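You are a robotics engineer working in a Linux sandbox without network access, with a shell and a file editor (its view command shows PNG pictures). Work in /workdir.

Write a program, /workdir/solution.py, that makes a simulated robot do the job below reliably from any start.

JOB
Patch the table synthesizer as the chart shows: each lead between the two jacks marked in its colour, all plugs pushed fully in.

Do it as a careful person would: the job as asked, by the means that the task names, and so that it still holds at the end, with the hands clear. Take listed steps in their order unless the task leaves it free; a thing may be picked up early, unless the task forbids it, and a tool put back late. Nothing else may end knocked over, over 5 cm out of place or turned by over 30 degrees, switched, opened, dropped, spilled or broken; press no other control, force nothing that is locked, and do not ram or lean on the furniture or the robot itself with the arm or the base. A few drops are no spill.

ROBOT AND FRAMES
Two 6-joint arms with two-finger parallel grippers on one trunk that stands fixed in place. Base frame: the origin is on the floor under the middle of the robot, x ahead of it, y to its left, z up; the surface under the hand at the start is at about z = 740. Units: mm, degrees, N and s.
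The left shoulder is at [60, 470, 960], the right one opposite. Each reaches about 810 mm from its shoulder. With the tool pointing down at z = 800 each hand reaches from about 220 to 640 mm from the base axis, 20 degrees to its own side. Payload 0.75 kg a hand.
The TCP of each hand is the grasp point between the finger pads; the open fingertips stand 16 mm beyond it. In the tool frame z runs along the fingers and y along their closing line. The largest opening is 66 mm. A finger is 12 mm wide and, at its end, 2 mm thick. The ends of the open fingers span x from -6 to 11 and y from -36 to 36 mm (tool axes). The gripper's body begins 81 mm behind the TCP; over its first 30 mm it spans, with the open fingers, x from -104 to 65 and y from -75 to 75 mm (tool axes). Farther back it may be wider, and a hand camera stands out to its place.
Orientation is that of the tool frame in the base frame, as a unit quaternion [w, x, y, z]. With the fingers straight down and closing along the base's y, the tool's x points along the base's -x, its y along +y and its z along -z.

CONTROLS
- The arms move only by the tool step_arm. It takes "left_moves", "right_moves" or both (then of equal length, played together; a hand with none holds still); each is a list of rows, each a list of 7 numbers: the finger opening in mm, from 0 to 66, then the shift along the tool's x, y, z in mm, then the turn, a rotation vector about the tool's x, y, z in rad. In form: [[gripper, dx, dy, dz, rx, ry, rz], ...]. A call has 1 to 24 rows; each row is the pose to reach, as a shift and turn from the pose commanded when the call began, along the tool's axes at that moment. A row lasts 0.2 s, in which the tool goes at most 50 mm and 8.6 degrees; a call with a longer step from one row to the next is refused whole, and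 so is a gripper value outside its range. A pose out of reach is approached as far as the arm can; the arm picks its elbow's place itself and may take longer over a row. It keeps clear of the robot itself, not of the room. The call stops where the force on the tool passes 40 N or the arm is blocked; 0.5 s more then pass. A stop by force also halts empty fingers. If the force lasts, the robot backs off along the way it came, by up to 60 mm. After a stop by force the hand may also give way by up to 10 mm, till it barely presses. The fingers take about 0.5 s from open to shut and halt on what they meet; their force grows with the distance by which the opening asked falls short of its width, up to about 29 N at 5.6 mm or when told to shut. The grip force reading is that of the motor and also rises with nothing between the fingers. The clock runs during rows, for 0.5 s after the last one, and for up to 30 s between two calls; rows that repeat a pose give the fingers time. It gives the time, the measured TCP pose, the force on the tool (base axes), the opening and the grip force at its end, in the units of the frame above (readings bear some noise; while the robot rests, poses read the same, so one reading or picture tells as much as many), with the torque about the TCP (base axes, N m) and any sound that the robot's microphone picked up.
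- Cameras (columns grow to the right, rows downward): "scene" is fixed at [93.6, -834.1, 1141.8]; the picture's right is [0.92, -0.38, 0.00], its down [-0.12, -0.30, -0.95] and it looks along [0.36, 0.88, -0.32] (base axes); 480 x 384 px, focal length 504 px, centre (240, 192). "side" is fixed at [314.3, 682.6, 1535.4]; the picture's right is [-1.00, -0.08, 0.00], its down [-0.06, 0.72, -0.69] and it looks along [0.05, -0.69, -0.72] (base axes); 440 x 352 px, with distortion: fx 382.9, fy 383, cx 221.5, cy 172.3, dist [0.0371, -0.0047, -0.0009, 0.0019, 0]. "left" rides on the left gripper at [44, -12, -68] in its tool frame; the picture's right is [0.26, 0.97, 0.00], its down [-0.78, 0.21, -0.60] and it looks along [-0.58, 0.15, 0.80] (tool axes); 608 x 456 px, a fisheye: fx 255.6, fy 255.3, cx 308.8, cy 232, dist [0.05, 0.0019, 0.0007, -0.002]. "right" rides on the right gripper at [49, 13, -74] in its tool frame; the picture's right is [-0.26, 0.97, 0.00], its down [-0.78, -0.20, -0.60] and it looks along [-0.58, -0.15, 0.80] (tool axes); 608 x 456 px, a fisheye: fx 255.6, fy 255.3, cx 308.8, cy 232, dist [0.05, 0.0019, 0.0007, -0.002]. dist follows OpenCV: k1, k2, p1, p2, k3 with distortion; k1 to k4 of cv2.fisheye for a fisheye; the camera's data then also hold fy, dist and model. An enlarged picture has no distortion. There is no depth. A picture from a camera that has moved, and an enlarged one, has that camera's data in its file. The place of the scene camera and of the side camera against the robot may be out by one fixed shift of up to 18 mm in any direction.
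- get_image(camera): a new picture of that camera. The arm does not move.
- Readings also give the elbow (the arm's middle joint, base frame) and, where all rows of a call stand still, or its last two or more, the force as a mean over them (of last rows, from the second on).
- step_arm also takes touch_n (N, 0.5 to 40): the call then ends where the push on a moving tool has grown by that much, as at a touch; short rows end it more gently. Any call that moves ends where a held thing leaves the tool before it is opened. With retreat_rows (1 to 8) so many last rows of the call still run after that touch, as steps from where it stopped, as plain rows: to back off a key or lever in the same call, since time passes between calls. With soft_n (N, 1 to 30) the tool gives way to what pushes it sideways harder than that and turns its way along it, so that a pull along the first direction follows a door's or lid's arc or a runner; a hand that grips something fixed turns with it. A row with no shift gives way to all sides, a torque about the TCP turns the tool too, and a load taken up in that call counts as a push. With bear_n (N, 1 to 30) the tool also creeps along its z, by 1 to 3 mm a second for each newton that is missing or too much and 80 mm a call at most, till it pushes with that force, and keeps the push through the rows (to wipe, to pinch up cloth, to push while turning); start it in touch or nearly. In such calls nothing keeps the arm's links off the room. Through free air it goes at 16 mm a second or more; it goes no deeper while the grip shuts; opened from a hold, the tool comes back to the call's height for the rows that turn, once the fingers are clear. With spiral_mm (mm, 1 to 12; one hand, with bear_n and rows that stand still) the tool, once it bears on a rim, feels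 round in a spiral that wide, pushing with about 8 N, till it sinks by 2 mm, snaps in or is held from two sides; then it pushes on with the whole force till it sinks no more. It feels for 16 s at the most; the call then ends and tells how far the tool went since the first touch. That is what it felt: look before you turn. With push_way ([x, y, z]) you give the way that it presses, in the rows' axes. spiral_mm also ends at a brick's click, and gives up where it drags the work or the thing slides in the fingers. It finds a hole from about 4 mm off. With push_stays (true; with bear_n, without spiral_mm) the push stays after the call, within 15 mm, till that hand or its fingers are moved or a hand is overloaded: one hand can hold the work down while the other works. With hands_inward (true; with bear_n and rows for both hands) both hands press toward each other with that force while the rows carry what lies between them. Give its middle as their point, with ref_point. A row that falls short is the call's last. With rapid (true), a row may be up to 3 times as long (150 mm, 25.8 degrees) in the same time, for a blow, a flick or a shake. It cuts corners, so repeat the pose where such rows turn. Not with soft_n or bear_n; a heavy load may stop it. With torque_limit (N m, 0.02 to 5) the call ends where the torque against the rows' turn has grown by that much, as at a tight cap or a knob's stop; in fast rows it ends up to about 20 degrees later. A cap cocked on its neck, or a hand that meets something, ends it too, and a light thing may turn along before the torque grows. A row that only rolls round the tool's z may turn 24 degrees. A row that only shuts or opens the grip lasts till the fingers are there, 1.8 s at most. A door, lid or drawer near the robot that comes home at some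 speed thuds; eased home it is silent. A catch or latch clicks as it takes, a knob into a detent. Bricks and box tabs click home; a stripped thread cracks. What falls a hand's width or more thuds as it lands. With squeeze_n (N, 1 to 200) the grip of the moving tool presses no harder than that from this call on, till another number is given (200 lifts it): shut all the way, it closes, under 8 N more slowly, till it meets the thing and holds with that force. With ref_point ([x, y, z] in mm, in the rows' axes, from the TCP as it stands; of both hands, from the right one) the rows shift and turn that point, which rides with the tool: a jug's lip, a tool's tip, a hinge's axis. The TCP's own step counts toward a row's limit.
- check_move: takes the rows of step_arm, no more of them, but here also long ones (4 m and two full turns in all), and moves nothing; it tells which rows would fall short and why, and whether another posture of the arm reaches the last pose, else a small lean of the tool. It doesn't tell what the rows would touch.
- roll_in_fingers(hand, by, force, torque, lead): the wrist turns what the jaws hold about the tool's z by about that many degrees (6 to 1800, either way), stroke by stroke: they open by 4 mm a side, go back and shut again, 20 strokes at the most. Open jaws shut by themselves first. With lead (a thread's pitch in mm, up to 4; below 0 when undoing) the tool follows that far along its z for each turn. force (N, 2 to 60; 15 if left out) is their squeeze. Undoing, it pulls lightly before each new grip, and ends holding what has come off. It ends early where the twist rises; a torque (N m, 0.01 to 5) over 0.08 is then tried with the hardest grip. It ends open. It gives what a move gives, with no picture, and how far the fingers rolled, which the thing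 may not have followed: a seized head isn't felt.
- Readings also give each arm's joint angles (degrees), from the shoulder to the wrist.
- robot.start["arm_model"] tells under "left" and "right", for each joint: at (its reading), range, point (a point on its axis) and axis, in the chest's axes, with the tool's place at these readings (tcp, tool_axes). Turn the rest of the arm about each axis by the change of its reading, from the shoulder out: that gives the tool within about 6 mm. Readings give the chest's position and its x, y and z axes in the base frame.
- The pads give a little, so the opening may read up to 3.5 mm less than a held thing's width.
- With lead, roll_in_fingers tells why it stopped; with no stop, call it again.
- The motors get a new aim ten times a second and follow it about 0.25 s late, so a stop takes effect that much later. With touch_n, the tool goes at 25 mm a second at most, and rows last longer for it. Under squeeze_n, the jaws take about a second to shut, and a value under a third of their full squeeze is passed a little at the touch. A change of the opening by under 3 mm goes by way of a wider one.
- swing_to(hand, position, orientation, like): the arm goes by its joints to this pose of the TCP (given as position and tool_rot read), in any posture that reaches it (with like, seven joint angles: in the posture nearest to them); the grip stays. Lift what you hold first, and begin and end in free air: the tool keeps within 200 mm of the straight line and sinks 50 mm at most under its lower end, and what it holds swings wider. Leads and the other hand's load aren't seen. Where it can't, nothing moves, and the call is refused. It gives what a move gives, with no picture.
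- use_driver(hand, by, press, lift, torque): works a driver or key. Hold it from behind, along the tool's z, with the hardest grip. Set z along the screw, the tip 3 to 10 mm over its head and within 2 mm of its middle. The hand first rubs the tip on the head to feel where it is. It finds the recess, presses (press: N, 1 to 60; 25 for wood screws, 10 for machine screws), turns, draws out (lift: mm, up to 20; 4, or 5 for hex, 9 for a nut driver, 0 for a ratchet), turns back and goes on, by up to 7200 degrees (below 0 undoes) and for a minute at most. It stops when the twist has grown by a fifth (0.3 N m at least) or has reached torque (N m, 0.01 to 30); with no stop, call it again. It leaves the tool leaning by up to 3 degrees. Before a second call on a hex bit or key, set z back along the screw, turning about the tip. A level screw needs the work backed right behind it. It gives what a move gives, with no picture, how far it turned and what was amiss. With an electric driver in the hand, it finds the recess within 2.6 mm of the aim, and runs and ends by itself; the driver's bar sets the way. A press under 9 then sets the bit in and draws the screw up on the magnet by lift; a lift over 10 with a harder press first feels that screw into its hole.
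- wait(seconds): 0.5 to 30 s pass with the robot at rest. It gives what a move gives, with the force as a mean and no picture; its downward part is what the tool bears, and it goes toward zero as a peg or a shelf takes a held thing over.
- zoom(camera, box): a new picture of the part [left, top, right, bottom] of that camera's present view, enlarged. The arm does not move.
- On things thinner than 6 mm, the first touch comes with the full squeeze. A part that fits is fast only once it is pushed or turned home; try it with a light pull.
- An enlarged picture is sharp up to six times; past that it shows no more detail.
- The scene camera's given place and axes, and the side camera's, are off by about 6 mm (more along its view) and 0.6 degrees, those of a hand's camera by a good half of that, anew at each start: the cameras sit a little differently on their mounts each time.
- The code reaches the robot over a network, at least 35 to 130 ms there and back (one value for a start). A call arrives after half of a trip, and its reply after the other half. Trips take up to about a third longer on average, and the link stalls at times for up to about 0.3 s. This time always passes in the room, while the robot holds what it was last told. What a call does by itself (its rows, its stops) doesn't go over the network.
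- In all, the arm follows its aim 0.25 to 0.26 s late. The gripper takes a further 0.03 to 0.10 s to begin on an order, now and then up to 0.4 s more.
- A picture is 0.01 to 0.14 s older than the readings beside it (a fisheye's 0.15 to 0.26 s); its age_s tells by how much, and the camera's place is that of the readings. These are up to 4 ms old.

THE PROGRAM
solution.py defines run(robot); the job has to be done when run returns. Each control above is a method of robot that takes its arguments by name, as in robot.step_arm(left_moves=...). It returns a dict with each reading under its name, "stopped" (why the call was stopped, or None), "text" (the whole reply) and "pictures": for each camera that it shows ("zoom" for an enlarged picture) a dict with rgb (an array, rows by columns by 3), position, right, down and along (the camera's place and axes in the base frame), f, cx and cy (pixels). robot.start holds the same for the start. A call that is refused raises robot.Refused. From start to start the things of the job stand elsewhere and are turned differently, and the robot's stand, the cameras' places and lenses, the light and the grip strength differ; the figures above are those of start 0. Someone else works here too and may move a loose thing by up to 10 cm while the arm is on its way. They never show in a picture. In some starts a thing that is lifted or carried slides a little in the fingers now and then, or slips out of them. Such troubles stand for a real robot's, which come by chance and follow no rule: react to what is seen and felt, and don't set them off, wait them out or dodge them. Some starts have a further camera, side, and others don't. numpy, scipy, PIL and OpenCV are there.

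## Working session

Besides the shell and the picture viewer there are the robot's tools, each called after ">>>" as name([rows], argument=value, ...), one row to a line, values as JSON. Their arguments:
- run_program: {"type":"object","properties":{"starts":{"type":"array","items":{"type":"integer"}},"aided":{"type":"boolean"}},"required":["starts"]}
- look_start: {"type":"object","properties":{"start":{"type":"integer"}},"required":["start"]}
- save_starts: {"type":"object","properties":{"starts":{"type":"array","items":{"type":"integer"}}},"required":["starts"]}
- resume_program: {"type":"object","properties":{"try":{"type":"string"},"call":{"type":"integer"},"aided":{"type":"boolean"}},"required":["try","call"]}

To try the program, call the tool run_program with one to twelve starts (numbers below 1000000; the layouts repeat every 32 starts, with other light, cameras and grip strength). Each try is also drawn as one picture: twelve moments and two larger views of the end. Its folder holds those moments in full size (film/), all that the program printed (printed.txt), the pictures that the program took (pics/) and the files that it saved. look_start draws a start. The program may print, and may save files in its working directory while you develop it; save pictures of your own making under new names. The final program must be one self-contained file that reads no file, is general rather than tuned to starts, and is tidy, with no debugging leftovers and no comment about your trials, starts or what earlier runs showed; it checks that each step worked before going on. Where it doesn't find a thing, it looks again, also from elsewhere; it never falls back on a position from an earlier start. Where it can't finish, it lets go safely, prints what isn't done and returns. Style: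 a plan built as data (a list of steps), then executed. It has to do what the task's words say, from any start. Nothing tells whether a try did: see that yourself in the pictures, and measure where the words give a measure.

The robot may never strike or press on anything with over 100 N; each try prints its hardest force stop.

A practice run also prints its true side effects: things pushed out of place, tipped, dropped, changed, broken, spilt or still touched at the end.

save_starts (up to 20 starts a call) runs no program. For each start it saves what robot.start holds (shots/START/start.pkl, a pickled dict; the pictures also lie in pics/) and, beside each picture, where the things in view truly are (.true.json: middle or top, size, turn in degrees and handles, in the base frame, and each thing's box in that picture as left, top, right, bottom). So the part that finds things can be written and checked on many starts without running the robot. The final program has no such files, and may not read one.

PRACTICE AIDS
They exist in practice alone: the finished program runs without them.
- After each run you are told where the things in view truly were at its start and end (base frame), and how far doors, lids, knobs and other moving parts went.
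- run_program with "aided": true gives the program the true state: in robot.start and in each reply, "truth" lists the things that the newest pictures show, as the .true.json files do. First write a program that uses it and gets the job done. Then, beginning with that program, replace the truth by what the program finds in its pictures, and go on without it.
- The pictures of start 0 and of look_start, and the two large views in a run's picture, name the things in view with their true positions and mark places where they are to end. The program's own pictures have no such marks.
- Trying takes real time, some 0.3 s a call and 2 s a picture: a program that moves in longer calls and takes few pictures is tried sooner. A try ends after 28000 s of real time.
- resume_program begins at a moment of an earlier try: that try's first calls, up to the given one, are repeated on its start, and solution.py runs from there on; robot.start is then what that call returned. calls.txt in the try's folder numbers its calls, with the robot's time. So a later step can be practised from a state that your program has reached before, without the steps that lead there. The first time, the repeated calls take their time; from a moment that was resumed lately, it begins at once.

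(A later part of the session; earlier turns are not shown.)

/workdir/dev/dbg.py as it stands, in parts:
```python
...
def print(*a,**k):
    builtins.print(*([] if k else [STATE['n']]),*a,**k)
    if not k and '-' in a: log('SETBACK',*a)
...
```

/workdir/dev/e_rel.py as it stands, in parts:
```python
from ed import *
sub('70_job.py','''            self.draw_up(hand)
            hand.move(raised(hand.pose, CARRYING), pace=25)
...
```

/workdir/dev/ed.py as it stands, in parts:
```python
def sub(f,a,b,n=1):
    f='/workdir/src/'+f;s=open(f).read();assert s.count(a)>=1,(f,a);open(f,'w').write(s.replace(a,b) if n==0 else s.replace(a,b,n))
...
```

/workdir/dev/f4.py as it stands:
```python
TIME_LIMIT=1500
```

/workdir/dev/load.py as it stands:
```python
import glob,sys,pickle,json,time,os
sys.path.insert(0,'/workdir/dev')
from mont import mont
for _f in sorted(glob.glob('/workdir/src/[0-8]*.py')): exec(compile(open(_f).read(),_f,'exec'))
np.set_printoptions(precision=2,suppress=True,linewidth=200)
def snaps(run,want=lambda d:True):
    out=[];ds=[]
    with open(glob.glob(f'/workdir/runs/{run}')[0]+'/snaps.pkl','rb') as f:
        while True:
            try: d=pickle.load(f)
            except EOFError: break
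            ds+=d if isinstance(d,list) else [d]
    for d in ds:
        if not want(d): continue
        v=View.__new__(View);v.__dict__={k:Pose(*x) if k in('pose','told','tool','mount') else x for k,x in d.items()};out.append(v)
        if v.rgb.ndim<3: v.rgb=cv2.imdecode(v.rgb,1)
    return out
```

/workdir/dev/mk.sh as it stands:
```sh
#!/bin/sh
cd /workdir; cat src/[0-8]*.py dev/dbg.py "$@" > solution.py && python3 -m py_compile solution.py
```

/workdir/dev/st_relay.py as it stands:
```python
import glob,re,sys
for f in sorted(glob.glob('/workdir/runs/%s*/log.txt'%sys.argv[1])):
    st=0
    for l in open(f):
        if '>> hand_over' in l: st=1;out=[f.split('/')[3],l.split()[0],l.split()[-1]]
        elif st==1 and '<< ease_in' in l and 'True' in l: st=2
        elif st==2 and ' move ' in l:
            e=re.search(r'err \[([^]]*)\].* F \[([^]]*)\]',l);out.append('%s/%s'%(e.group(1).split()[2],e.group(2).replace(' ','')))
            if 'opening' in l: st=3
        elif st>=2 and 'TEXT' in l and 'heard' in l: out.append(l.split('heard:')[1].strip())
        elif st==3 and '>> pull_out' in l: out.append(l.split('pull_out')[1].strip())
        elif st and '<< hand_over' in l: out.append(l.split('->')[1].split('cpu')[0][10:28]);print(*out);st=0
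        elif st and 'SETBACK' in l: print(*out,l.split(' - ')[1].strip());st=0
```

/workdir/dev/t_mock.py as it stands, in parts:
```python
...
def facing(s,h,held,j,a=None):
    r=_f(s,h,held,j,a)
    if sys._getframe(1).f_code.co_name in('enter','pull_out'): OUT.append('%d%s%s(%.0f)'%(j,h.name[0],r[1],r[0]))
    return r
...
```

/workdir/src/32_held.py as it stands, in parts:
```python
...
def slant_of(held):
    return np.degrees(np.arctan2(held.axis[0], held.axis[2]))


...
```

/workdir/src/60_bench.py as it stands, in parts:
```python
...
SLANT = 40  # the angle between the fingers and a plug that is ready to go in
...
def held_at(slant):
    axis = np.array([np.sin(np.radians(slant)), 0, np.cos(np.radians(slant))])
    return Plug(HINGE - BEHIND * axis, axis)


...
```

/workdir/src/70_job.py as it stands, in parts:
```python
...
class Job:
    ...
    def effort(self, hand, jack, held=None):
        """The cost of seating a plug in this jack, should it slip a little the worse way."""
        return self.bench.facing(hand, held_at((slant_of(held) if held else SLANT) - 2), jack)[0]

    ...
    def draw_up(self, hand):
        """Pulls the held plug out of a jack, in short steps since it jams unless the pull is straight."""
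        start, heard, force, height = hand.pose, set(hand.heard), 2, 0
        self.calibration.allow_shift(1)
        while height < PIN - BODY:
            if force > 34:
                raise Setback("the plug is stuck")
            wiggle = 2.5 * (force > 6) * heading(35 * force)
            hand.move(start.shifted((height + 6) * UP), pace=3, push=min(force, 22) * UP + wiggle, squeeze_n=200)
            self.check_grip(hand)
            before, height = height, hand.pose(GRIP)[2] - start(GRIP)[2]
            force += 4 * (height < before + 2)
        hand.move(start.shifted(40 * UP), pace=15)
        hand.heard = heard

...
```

```bash
cd /workdir/dev && cat >> st_16.py <<'EOF'
print()
for r in rows:
    if r['ease']!='T' or r['res']!='ok': print(*r.values())
EOF
python3 st_16.py | sed -n '15,200p'; python3 st_relay.py '02[6-9]' | cut -c1-220 | tail -60
```

```text
020_start70 871 r 42 16  [498.8   6.1 795.5] 2.53 FFFTT the plug would not snap home [-26.  54.  55. -48.  60.  82.] 0.0 90
020_start70 976 r 45 16  [499.2   6.3 795.6] 2.26 T the plug is stuck [-25.  51.  64. -56.  51.  86.] 0.0 84
020_start70 1045 r 38 16  [498.7   6.4 795.7] 2.37 FT ok [-46.  49.  67.  43.  46. -83.] 0.0 -6
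020_start75 913 r 36 16  [505.   -1.3 796.5] 7.71 TT the plug would not snap home [-45.  49.  64.  34.  44. -64.] 0.0 -6
020_start75 995 r 41 16  [504.9  -1.4 796.5] 7.68 F the plug lies askew in the fingers [-46.  49.  68.  47.  40. -76.] 0.0 -6
020_start75 1054 r 40 16  [504.9  -1.5 796.5] 7.59 TFFFFF the pin would not enter its jack [-46.  49.  66.  41.  41. -71.] 0.0 -6
020_start98 465 l 42 1  [447.8   2.8 795.4] 5.04 TT ok [ 52.  30. 103. -65.  34.  95.] 0.0 -6
020_start98 514 l 38 12  [448.5   2.6 795.4] 5.27 TT the plug would not snap home [ 55.  54.  55. -32.  44.  48.] 0.0 -24
020_start98 581 l 39 12  [448.7   2.6 795.4] 5.33 TT the plug would not snap home [ 56.  52.  59. -40.  41.  55.] 0.0 -24
020_start98 654 l 38 12  [447.9   2.1 795.3] 5.02 TT ok [ 56.  53.  59. -38.  41.  53.] 0.0 -24
021_start130 681 l 43 16  [447.6   2.8 795.5] 5.04 TT ok [ 58.  63.  40. -35.  44.  46.] 0.0 -30
021_start130 738 r 41 17  [448.4   2.4 795.5] 4.9 TTT the plug would not snap home [-51.  36.  92.  52.  31. -85.] 0.0 6
021_start130 1129 r 43 17  [421.6 -76.7 795.6] 24.21 TTT the plug would not snap home [-24.  34.  99. -68.  41. 108.] 0.0 60
021_start18 305 r 41 9  [501.3   4.3 795.2] 9.92 FT ok [-53.  55.  55.  30.  37. -54.] 0.0 12
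021_start26 286 r 42 9  [438.7  34.9 794.5] -0.88 FFT ok [-63.  56.  57.  52.  46. -89.] 0.0 12
021_start3 153 l 45 12  [492.3 -44.6 796.1] 9.29 FFFFTT ok [ 47.  59.  48.   4.  27. -11.] 0.0 -60
021_start3 247 l 37 5  [492.1 -44.6 796.3] 9.25 FFT ok [ 53.  44.  76. -45.  39.  70.] 0.0 -18
021_start3 402 l 40 11  [492.5 -44.2 796.5] 9.15 FT ok [ 62.  49.  68. -49.  47.  78.] 0.0 -18
021_start7 647 r 36 15  [436.6  69.3 796.4] -1.28 TT ok [-68.  47.  68.  43.  52. -82.] 0.0 12
022_start74 435 l 40 12  [461.  117.3 795.8] -0.26 FT ok [ 48.  38.  88. -50.  29.  78.] 0.0 -12
022_start74 549 r 38 17  [461.3 117.4 795.6] -0.14 FT ok [-59.  54.  57.  42.  49. -66.] 0.0 12
026_start236 187 r 42 12  [466.1 -47.2 794.9] 11.31 FFT ok [-49.  41.  84.  54.  29. -75.] 0.0 6
026_start236 470 r 40 17  [465.7 -47.3 794.8] 11.4 TTT ok [-46.  34.  97.  59.  28. -86.] 0.0 0
026_start8 502 r 39 20  [434.3  53.6 795.3] 3.34 TTT ok [-49.  38.  89.  49.  27. -73.] 0.0 12
027_start236 537 r 44 20  [465.6 -47.2 794.9] 11.34 TT ok [-41.  35.  97.  71.  27. -97.] 0.0 -6
027_start263 444 r 40 7  [435.9  68.9 796.1] -1.31 FTT ok [-63.  59.  48.   8.  34. -11.] 0.0 60
028_start294 290 r 41 9  [502.2   7.1 795.4] 3.48 FT ok [-53.  57.  53.  38.  42. -67.] 0.0 12
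028_start301 286 r 42 9  [445.   58.  795.7] -0.17 FT ok [-62.  62.  41.  38.  49. -62.] 0.0 18
028_start305 496 l 39 7  [435.3 110.8 796.2] 5.87 FT ok [ 54.  19. 126. -77.  33. 120.] 0.0 -12
028_start305 637 r 49 21  [435.3 110.7 796.2] 5.78 FT ok [-57.  40.  85.  57.  28. -84.] 0.0 12
028_start307 87 r 50 0  [401.7   3.9 795.6] 7.86 FT ok [-65.  60.  53.  57.  27. -70.] 0.0 30
028_start307 684 r 42 15  [401.9   3.4 794.9] 7.81 FT ok [ -67.   32.  103.   74.   34. -109.] 0.0 12
028_start308 485 r 45 16  [456.2 -87.1 795.5] -0.81 TTFT the plug would not snap home [ -44.   33.  102.   70.   32. -109.] 0.0 0
028_start311 391 l 43 16  [494.3  15.4 796.2] 3.95 TT ok [ 46.  62.  46.  12.  27. -19.] 0.0 -60
028_start311 539 r 40 20  [494.8  15.6 796.4] 3.97 FT ok [-42.  40.  86.  58.  26. -81.] 0.0 6
028_start314 154 l 39 1  [438.9  34.4 795.2] -0.97 FT ok [ 47.  26. 112. -81.  29. 108.] 0.0 -6
029_start294 485 r 39 16  [502.3   6.9 795. ] 3.56 TT ok [-44.  49.  68.  37.  40. -72.] 0.0 0
029_start294 703 r 40 20  [502.2   7.3 795. ] 3.59 FT ok [-39.  40.  86.  51.  26. -79.] 0.0 6
029_start326 439 l 41 5  [502.1   7.8 795. ] 3.53 FT ok [ 49.  39.  89. -65.  29.  93.] 0.0 -12
029_start335 589 r 44 20  [390.   15.5 795.9] -3.03 TT ok [-54.  29. 103.  58.  34. -93.] 0.0 6
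029_start343 420 l 49 16  [497.   17.9 796.1] 3.21 FF the plug lies askew in the fingers [ 43.  69.  26.  19.  49. -28.] inf -66
029_start343 856 l 38 5  [501.6  21.  796.2] 0.98 TFTT ok [ 47.  40.  81. -43.  41.  78.] 0.0 0
029_start70 380 l 46 16  [500.7   7.4 795.6] 3.55 FFFFF the pin would not enter its jack [ 45.  62.  45.  25.  22. -30.] 0.6 -60
027_start235 [99 red] 2.4/-4.9,-4.1,8.4 1.1/-2.9,-4.7,-2.8 0./-1.3,-1.7,-0.4 [l, 6, 5.0] [2.9 0.1 5.8] [0.6
027_start235 [391 blue] 1.5/-6.2,10.9,7.8 0.1/-1.3,3.2,-1.7 0./-0.4,-0.4,-0.4 [r, 18, 5.0] [ 7.  -0.2  6.3] [
027_start235 [518 black] 2.9/-2.0,0.7,3.6 -0.2/-0.8,1.9,-2.5 0./-1.4,3.2,-0.4 [r, 15, 5.0] [ 5.  -0.3  4.3] [
027_start236 [366 blue] 2.5/-4.7,6.9,6.8 0./-2.4,3.1,-1.5 0./-2.9,4.6,-0.7 [r, 13, 5.0] [11.4  0.2  8. ] [
027_start236 [507 black] 3.7/-2.8,2.2,4.8 1./-4.9,9.8,-3.6 0./-2.1,4.6,0.4 [r, 15, 5.0] [ 0.2 -0.3  3.9] [
027_start263 [89 red] 2.8/-5.6,-9.6,6.1 -0.2/1.8,6.4,2.7 0./3.0,5.8,-0.9 [l, 9, 5.0] [4.6 0.1 4.2] [ 0.
027_start263 [505 black] 2.5/-4.6,5.6,6.7 -0./1.5,0.2,-0.5 0./1.0,-0.2,-1.0 [r, 15, 5.0] [ 4.8 -0.1  6.4] [
027_start271 [512 black] 2.5/-2.9,4.0,7.4 -0.1/-2.2,0.6,1.4 0./1.6,-2.5,-0.6 [r, 15, 5.0] [ 5.  -0.3  3.6] [
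027_start277 [89 red] 4.9/-5.6,-10.1,6.3 2.4/0.9,0.1,7.8 -0.2/-1.1,-3.5,-3.4 0./-0.9,-3.7,0.0 [l, 1, 5.0] [1.9 0.2 4.5] [ 0.
027_start277 [474 black] 1.9/-3.0,2.7,5.8 -0.1/-1.8,0.7,2.3 0./-0.5,1.5,0.1 [r, 15, 5.0] [ 3.6 -0.2  6.6] [
027_start31 [88 red] 2./-3.4,-2.2,7.1 -0.3/0.2,1.3,-0.8 0./1.8,1.6,0.0 [l, 4, 5.0] [5.1 0.  6. ] [ 0.
027_start31 [518 black] 3.2/-1.6,1.5,4.8 0.2/-2.2,2.8,0.8 0./-1.0,2.7,-0.6 [r, 15, 5.0] [ 4.7 -0.   6.8] [
027_start56 [470 black] 3.1/-3.0,4.2,6.1 0.1/-1.0,4.0,-0.3 0./0.6,0.0,-0.6 [r, 15, 5.0] [5.5 0.  5.4] [ 0.
028_start294 [100 red] 2.4/-5.8,-8.1,5.5 0.1/2.2,4.2,-0.4 0./3.3,3.6,-0.9 [l, 5, 5.0] [2.5 0.  5.9] [ 0.
028_start294 [396 blue] 3.1/-3.3,6.1,4.4 -0./-2.1,1.8,-0.5 0./3.5,-5.4,-0.7 [r, 17, 5.0] [2.5 0.1 6.9] [ 0.
028_start294 [698 black] 2.8/-1.4,1.5,5.8 0.1/-0.2,1.7,0.4 0./-1.1,1.8,0.4 [r, 7, 5.0] [7.1 0.  4.5] [0.6
028_start301 [92 red] 2.8/-2.3,-2.0,5.5 2./-3.0,-6.8,-2.2 0./-1.2,-3.2,0.8 [l, 6, 5.0] [ 2.8 -0.   4.2] [
028_start301 [616 black] 3./-2.5,1.9,8.6 0.1/-2.2,3.3,0.7 0./-0.9,1.1,0.7 [r, 15, 5.0] [ 4.2 -0.2  6. ] [
028_start302 [470 black] 3./-4.3,4.6,6.4 0./0.9,1.1,0.6 0./0.0,-1.4,-0.7 [r, 15, 5.0] [ 3.6 -0.1  4.7] [
028_start305 [290 green] 2.9/-3.1,-5.9,5.3 -0./1.2,-1.3,-1.5 0./0.7,1.5,-0.6 [l, 19, 5.0] [4.  0.  4.3] [0.6
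028_start305 [474 purple] 2.2/-3.9,-2.8,6.1 -0./-1.1,-2.8,0.2 0./2.2,4.6,0.4 [l, 15, 5.0] [4.4 0.2 5. ] [ 0.
028_start305 [536 black] 3.3/-3.8,3.6,8.7 -0.2/-1.3,2.7,3.1 0./1.5,-1.5,0.2 [r, 15, 5.0] [4.6 0.  5. ] [ 0.
028_start306 [100 red] 3.2/-4.2,-4.0,4.6 -0.5/-0.7,-1.3,-4.3 0./3.8,5.2,-0.9 [l, 5, 5.0] [ 3.6 -0.1  6.2] [
028_start306 [387 blue] 2.3/-6.1,7.0,4.9 -0.3/3.4,-6.8,3.8 0./3.3,-5.3,-0.5 [r, 13, 5.0] [4.4 0.  6. ] [ 0.
028_start306 [518 black] 2.3/-6.4,9.7,6.0 0.1/-1.4,5.3,-2.5 0./-3.0,4.1,-0.7 [r, 15, 5.0] [ 5.2 -0.1  6. ] [
028_start307 [464 black] 3./-2.8,3.2,7.0 -0./-1.0,-1.2,0.4 0./-0.4,-0.3,-0.8 [r, 15, 5.0] [ 4.8 -0.1  5.2] [
028_start308 [166 yellow] 2./-8.7,10.1,7.0 -0./-0.3,-2.4,0.9 0./2.0,-3.4,-1.2 [r, 9, 5.0] [4.1 0.2 4.3] [ 0.
028_start308 [459 blue] 5.8/-5.4,7.7,9.5 3.6/-2.7,4.3,9.8 1.5/-5.5,9.7,-1.6 0./0.9,-2.7,1.2 [r, 14, 5.0] [-1.1  0.1  5.7] [
028_start308 [684 black] 5.3/-5.0,6.0,5.3 2.2/-2.5,4.4,8.0 -0.1/3.3,-9.0,1.7 0./-2.3,5.9,-0.7 [r, 15, 5.0] [5.  0.2 7.7] [0.6
028_start310 [86 red] 3.2/-5.4,-9.9,4.8 -0.2/-0.6,1.8,1.6 0./0.8,3.3,-2.2 [l, 5, 5.0] [5.3 0.2 7.1] [ 0.
028_start310 [510 black] 2.5/-2.5,2.4,6.5 -0./0.8,-0.3,-0.1 0./0.7,-1.9,-1.4 [r, 15, 5.0] [ 4.9 -0.1  5. ] [
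028_start311 [96 red] 2.3/-5.9,-6.8,4.6 -0.2/-0.3,1.7,0.1 0./1.2,1.5,-1.1 [l, 6, 5.0] [ 4.9 -0.   5.1] [
028_start311 [509 black] 2.6/-3.8,5.0,6.4 -0.1/-1.9,1.5,1.5 0./0.5,-0.4,-1.3 [r, 15, 5.0] [3.3 0.1 5. ] [ 0.
028_start313 [89 red] 1.9/-4.6,-10.5,8.3 0.2/-1.5,-4.7,-3.5 0./0.2,-1.4,0.1 [l, 5, 5.0] [5.4 0.2 4.8] [ 0.
028_start313 [486 black] 2.5/-2.7,2.4,5.4 -0.3/-0.8,1.6,2.3 0./0.5,2.0,-1.2 [r, 15, 5.0] [ 2.9 -0.3  5.7] [
028_start314 [90 red] 3.7/-2.1,0.5,4.7 -0.4/5.5,12.2,-1.6 0./2.0,5.1,-2.2 [l, 5, 5.0] [ 7.3 -0.2  6.3] [
028_start314 [489 black] 2.5/-3.7,2.6,6.3 -0.3/-1.6,1.7,1.5 0./0.1,0.6,-1.0 [r, 15, 5.0] [3.  0.  4.4] [ 0.
028_start317 [159 yellow] 2./-6.0,6.8,7.9 0.6/-5.5,10.2,-3.6 0./-1.5,2.0,0.0 [r, 9, 5.0] [ 4.2 -0.   6.3] [
028_start317 [390 blue] 7./-0.6,1.3,3.8 5.4/-3.8,6.6,7.3 3.5/0.9,-0.9,8.2 -0./7.6,-12.9,0.8 0./5.6,-8.7,1.4 [r, 14, 5.0] [ 1.5 -0.   3.6] [
028_start317 [521 black] 3.2/-0.4,0.2,4.9 3.7/-3.9,6.2,1.5 0./-1.0,3.4,-0.3 [r, 15, 5.0] the fingers stand 0.0 mm apart, which is not a plug
029_start294 [96 red] 5.5/-1.2,-1.2,4.6 2.8/5.7,8.7,5.2 0.1/3.3,5.5,-0.7 0./1.9,4.6,0.2 [l, 6, 6.5] [4.6 0.1 5. ] [ 0.
029_start294 [381 blue] 3.1/-1.9,0.4,4.7 2.1/-2.5,3.2,-1.9 0./-4.2,6.2,0.5 [r, 17, 8.7] the fingers stand 13.3 mm apart, which is not a plug
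029_start294 [672 black] 3.3/-1.6,2.3,6.6 0.1/-1.3,1.5,1.3 0./0.9,-2.8,-0.2 [r, 15, 6.9] [5.9 0.1 8.5] [ 0.
029_start301 [92 red] 3./-4.1,-8.4,6.4 -0.6/4.7,10.8,2.4 0./0.3,1.7,0.1 [l, 6, 5.9] [4.2 0.1 4.4] [0.6
029_start301 [561 black] 3.3/-2.0,1.3,6.5 -0./-1.4,0.1,-3.1 0./0.3,0.2,-0.4 [r, 15, 6.8] [5.7 0.  5.2] [ 0.
029_start308 [383 blue] 3.2/-4.4,5.9,9.7 -0.2/-0.8,0.6,4.7 0./1.5,-2.8,2.3 [r, 14, 6.5] [5.6 0.2 6.6] [ 0.
029_start308 [504 black] 2.5/-6.3,12.6,7.1 0.1/0.3,-0.8,-0.8 0./-0.6,0.7,-0.1 [r, 15, 6.1] [4.9 0.1 6.3] [ 0.
029_start317 [158 yellow] 2.5/-5.8,5.3,7.3 0.5/-3.8,2.0,2.0 0./-3.1,5.2,-0.4 [r, 9, 6.5] [5.9 0.1 5.6] [ 0.
029_start317 [393 blue] 3.6/-4.4,4.9,8.1 3.5/-2.1,5.9,9.7 3.1/4.4,-9.1,10.3 0.9/-2.8,4.6,-0.4 0./0.3,-0.5,1.1 [r, 14, 7.5] [ 5.5 -0.1  7.7] [
029_start317 [531 black] 3.3/-2.1,2.6,4.6 -0.1/-2.7,4.0,-2.9 0./-2.0,2.5,-0.1 [r, 15, 6.7] [ 5.8 -0.   7.3] [
029_start326 [90 red] 5.4/-5.0,-6.5,7.0 3./-0.1,-1.5,6.4 -0.3/4.5,6.6,2.9 0./2.9,4.9,-1.0 [l, 5, 6.2] [ 4.  -0.1  7.6] [
029_start326 [624 blue] 6.2/-3.1,3.9,6.0 2.6/3.0,-4.6,9.5 0.9/-6.0,7.1,-2.4 0./-4.2,7.6,0.9 [r, 17, 7.0] [5.9 0.  5.9] [ 0.
029_start326 [809 black] 3.2/-1.2,0.1,5.6 0./-0.5,-0.8,1.1 0./-0.8,2.2,-0.1 [r, 15, 6.7] [6.4 0.2 6.7] [ 0.
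029_start335 [487 black] 3.3/-5.9,7.2,6.5 -0.2/-1.8,3.2,2.6 0./-0.6,0.2,-1.3 [r, 15, 6.6] [ 6.2 -0.5  7.7] [
029_start343 [90 red] 2.6/-8.3,-12.8,6.1 0./-1.4,-1.4,1.3 0./-3.6,-5.7,0.3 [l, 5, 6.1] [ 6.1 -0.   7.4] [
029_start343 [500 blue] 2.6/-1.6,-2.2,7.8 -0./-2.8,5.5,-3.4 0./-4.1,6.1,-0.6 [r, 13, 6.1] [4.6 0.  4.9] [0.6
029_start343 [656 black] 3./-5.6,7.3,5.5 0./-1.3,1.6,2.1 0./-0.7,0.6,-0.6 [r, 15, 6.5] [3.4 0.2 3.9] [ 0.
029_start70 [87 red] 5.2/-6.9,-9.5,6.9 2.1/0.4,1.5,8.2 -0.1/-2.6,-0.5,3.4 0./2.7,3.9,-0.4 [l, 5, 5.6] [3.  0.  5.9] [0.6
029_start70 [478 blue] 2.8/-1.5,-0.3,6.9 0.2/-3.2,3.5,-1.9 0./-5.6,7.2,-0.1 [r, 17, 6.6] [5.5 0.2 8.4] [ 0.
029_start70 [645 black] 3./-5.9,8.7,6.7 0.1/0.3,0.0,2.6 0./1.1,-1.5,-0.7 [r, 15, 6.6] [6.4 0.2 7.2] [ 0.
```

```bash
cd /workdir && cp -r src old/src10 && cd dev && cat > /tmp/e.py <<'EOF'
from ed import *
sub('70_job.py','if force > 34:','if force > 42:')
sub('70_job.py','''        """The cost of seating a plug in this jack, should it slip a little the worse way."""
        return self.bench.facing(hand, held_at((slant_of(held) if held else SLANT) - 2), jack)[0]''',
'''        """The cost of seating a plug in this jack, with some reach to spare."""
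        slant = min(slant_of(held), SLANT) if held else SLANT
        return self.bench.facing(hand, held_at(slant - 2), jack)[0]''')
EOF
cat ed.py; PYTHONPATH=. python3 /tmp/e.py; cd ..; sed -n 232,250p src/70_job.py; sh dev/mk.sh dev/f4.py && cd dev && python3 t_mock.py "[(450,0,795,0),(502,7,795,.06),(390,15,795,-.05),(435,111,796,.1),(456,-87,795,0)]"
```

```text
def sub(f,a,b,n=1):
    f='/workdir/src/'+f;s=open(f).read();assert s.count(a)>=1,(f,a);open(f,'w').write(s.replace(a,b) if n==0 else s.replace(a,b,n))
def between(f,a,b,new):
    f='/workdir/src/'+f;s=open(f).read();i=s.index(a);j=s.index(b,i) if b else len(s);open(f,'w').write(s[:i]+new+s[j:])
            now = self.sight(hand, plug, colour) or plug
            ray = now.middle - hand.pose(hand.mount.p)
            slide = now.middle - plug.middle - ray * (now.middle - plug.middle)[2] / ray[2]
            if not 2.5 < norm(slide) < 25:
                break
            pose, plug = pose.shifted(slide), Plug(plug.middle + slide, plug.axis)
            self.straddle(hand, pose)
        self.bench.loose.clear()
        self.grip(hand)
        if plug.axis[2] < -0.85 and ground_under(plug.middle) == 0:
            self.draw_up(hand)
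        else:
            hand.move(hand.pose.shifted(25 * UP - 10 * pose.R[:, 2]), pace=20)
        self.check_grip(hand)
        return held_at(angle_between(pose.R[:, 2], plug.axis) * np.sign(pose.R[:, 0] @ plug.axis))

    def pull_out(self, hand, jack, proud=0.0):
        """Draws out the plug that stands in this jack, so many mm short of home. Gives how it lies in the fingers."""
        facing = self.bench.facing(hand, held_at(SLANT), jack)[1]
550 All leads are patched.
(450, 0, 795, 0) 824 s 8r12(0) 5r30(0) 5l-12(0) 0l-6(0) 1l-6(0) 12l-6(0) 5l-18(0) 3l-12(0) 9r12(0) 6r18(0) 11l-18(0) 16l-30(2) 17r12(0) 7r12(0) 15l-18(0) 15r12(0) 20r6(0) 19r12(0) 21r6(0) 15r12(0)
1121 All leads are patched.
(502, 7, 795, 0.06) 847 s 8r12(0) 6r24(0) 6l-12(0) 0l-6(0) 1l-6(0) 12l-18(0) 5l-12(0) 3l-12(0) 9r12(0) 6r30(0) 11l-18(0) 13l-12(1) 13r12(0) 16r12(0) 17r12(0) 7r12(0) 15l-18(0) 15r12(0) 20r6(0) 19r12(0) 21r6(0) 15r12(0)
1672 All leads are patched.
(390, 15, 795, -0.05) 825 s 8r12(0) 4r18(0) 4l-12(0) 0l6(0) 1l6(0) 12l-6(0) 5l-6(0) 3l-6(0) 9r12(0) 6r12(0) 11l-18(0) 16l0(0) 17r12(0) 7r12(0) 15l-18(0) 15r12(0) 20r12(0) 19r12(0) 21r12(0) 15r12(0)
2274 All leads are patched.
(435, 111, 796, 0.1) 892 s 19r12(0) 19l-18(0) 0l6(0) 8l-12(0) 1l12(0) 12l-6(0) 5l0(0) 3l6(0) 19r12(0) 19l-18(0) 6l-6(0) 9l0(0) 11l-18(0) 16l6(0) 17r12(0) 15r12(0) 15l-18(0) 7l0(0) 15l-18(0) 15r12(0) 20r12(0) 19r12(0) 21r12(0) 15r12(0)
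2847 All leads are patched.
(456, -87, 795, 0) 852 s 8r12(0) 0r18(0) 1l-18(0) 9l-12(0) 9r12(0) 12r6(0) 5l-18(0) 3l-18(0) 9r12(0) 6r12(0) 11l-18(0) 14l-36(2) 14r12(0) 16r6(0) 17r6(0) 7r12(0) 15l-18(0) 15r12(0) 20r-6(0) 19r6(0) 21r-12(1) 15r12(0)
```

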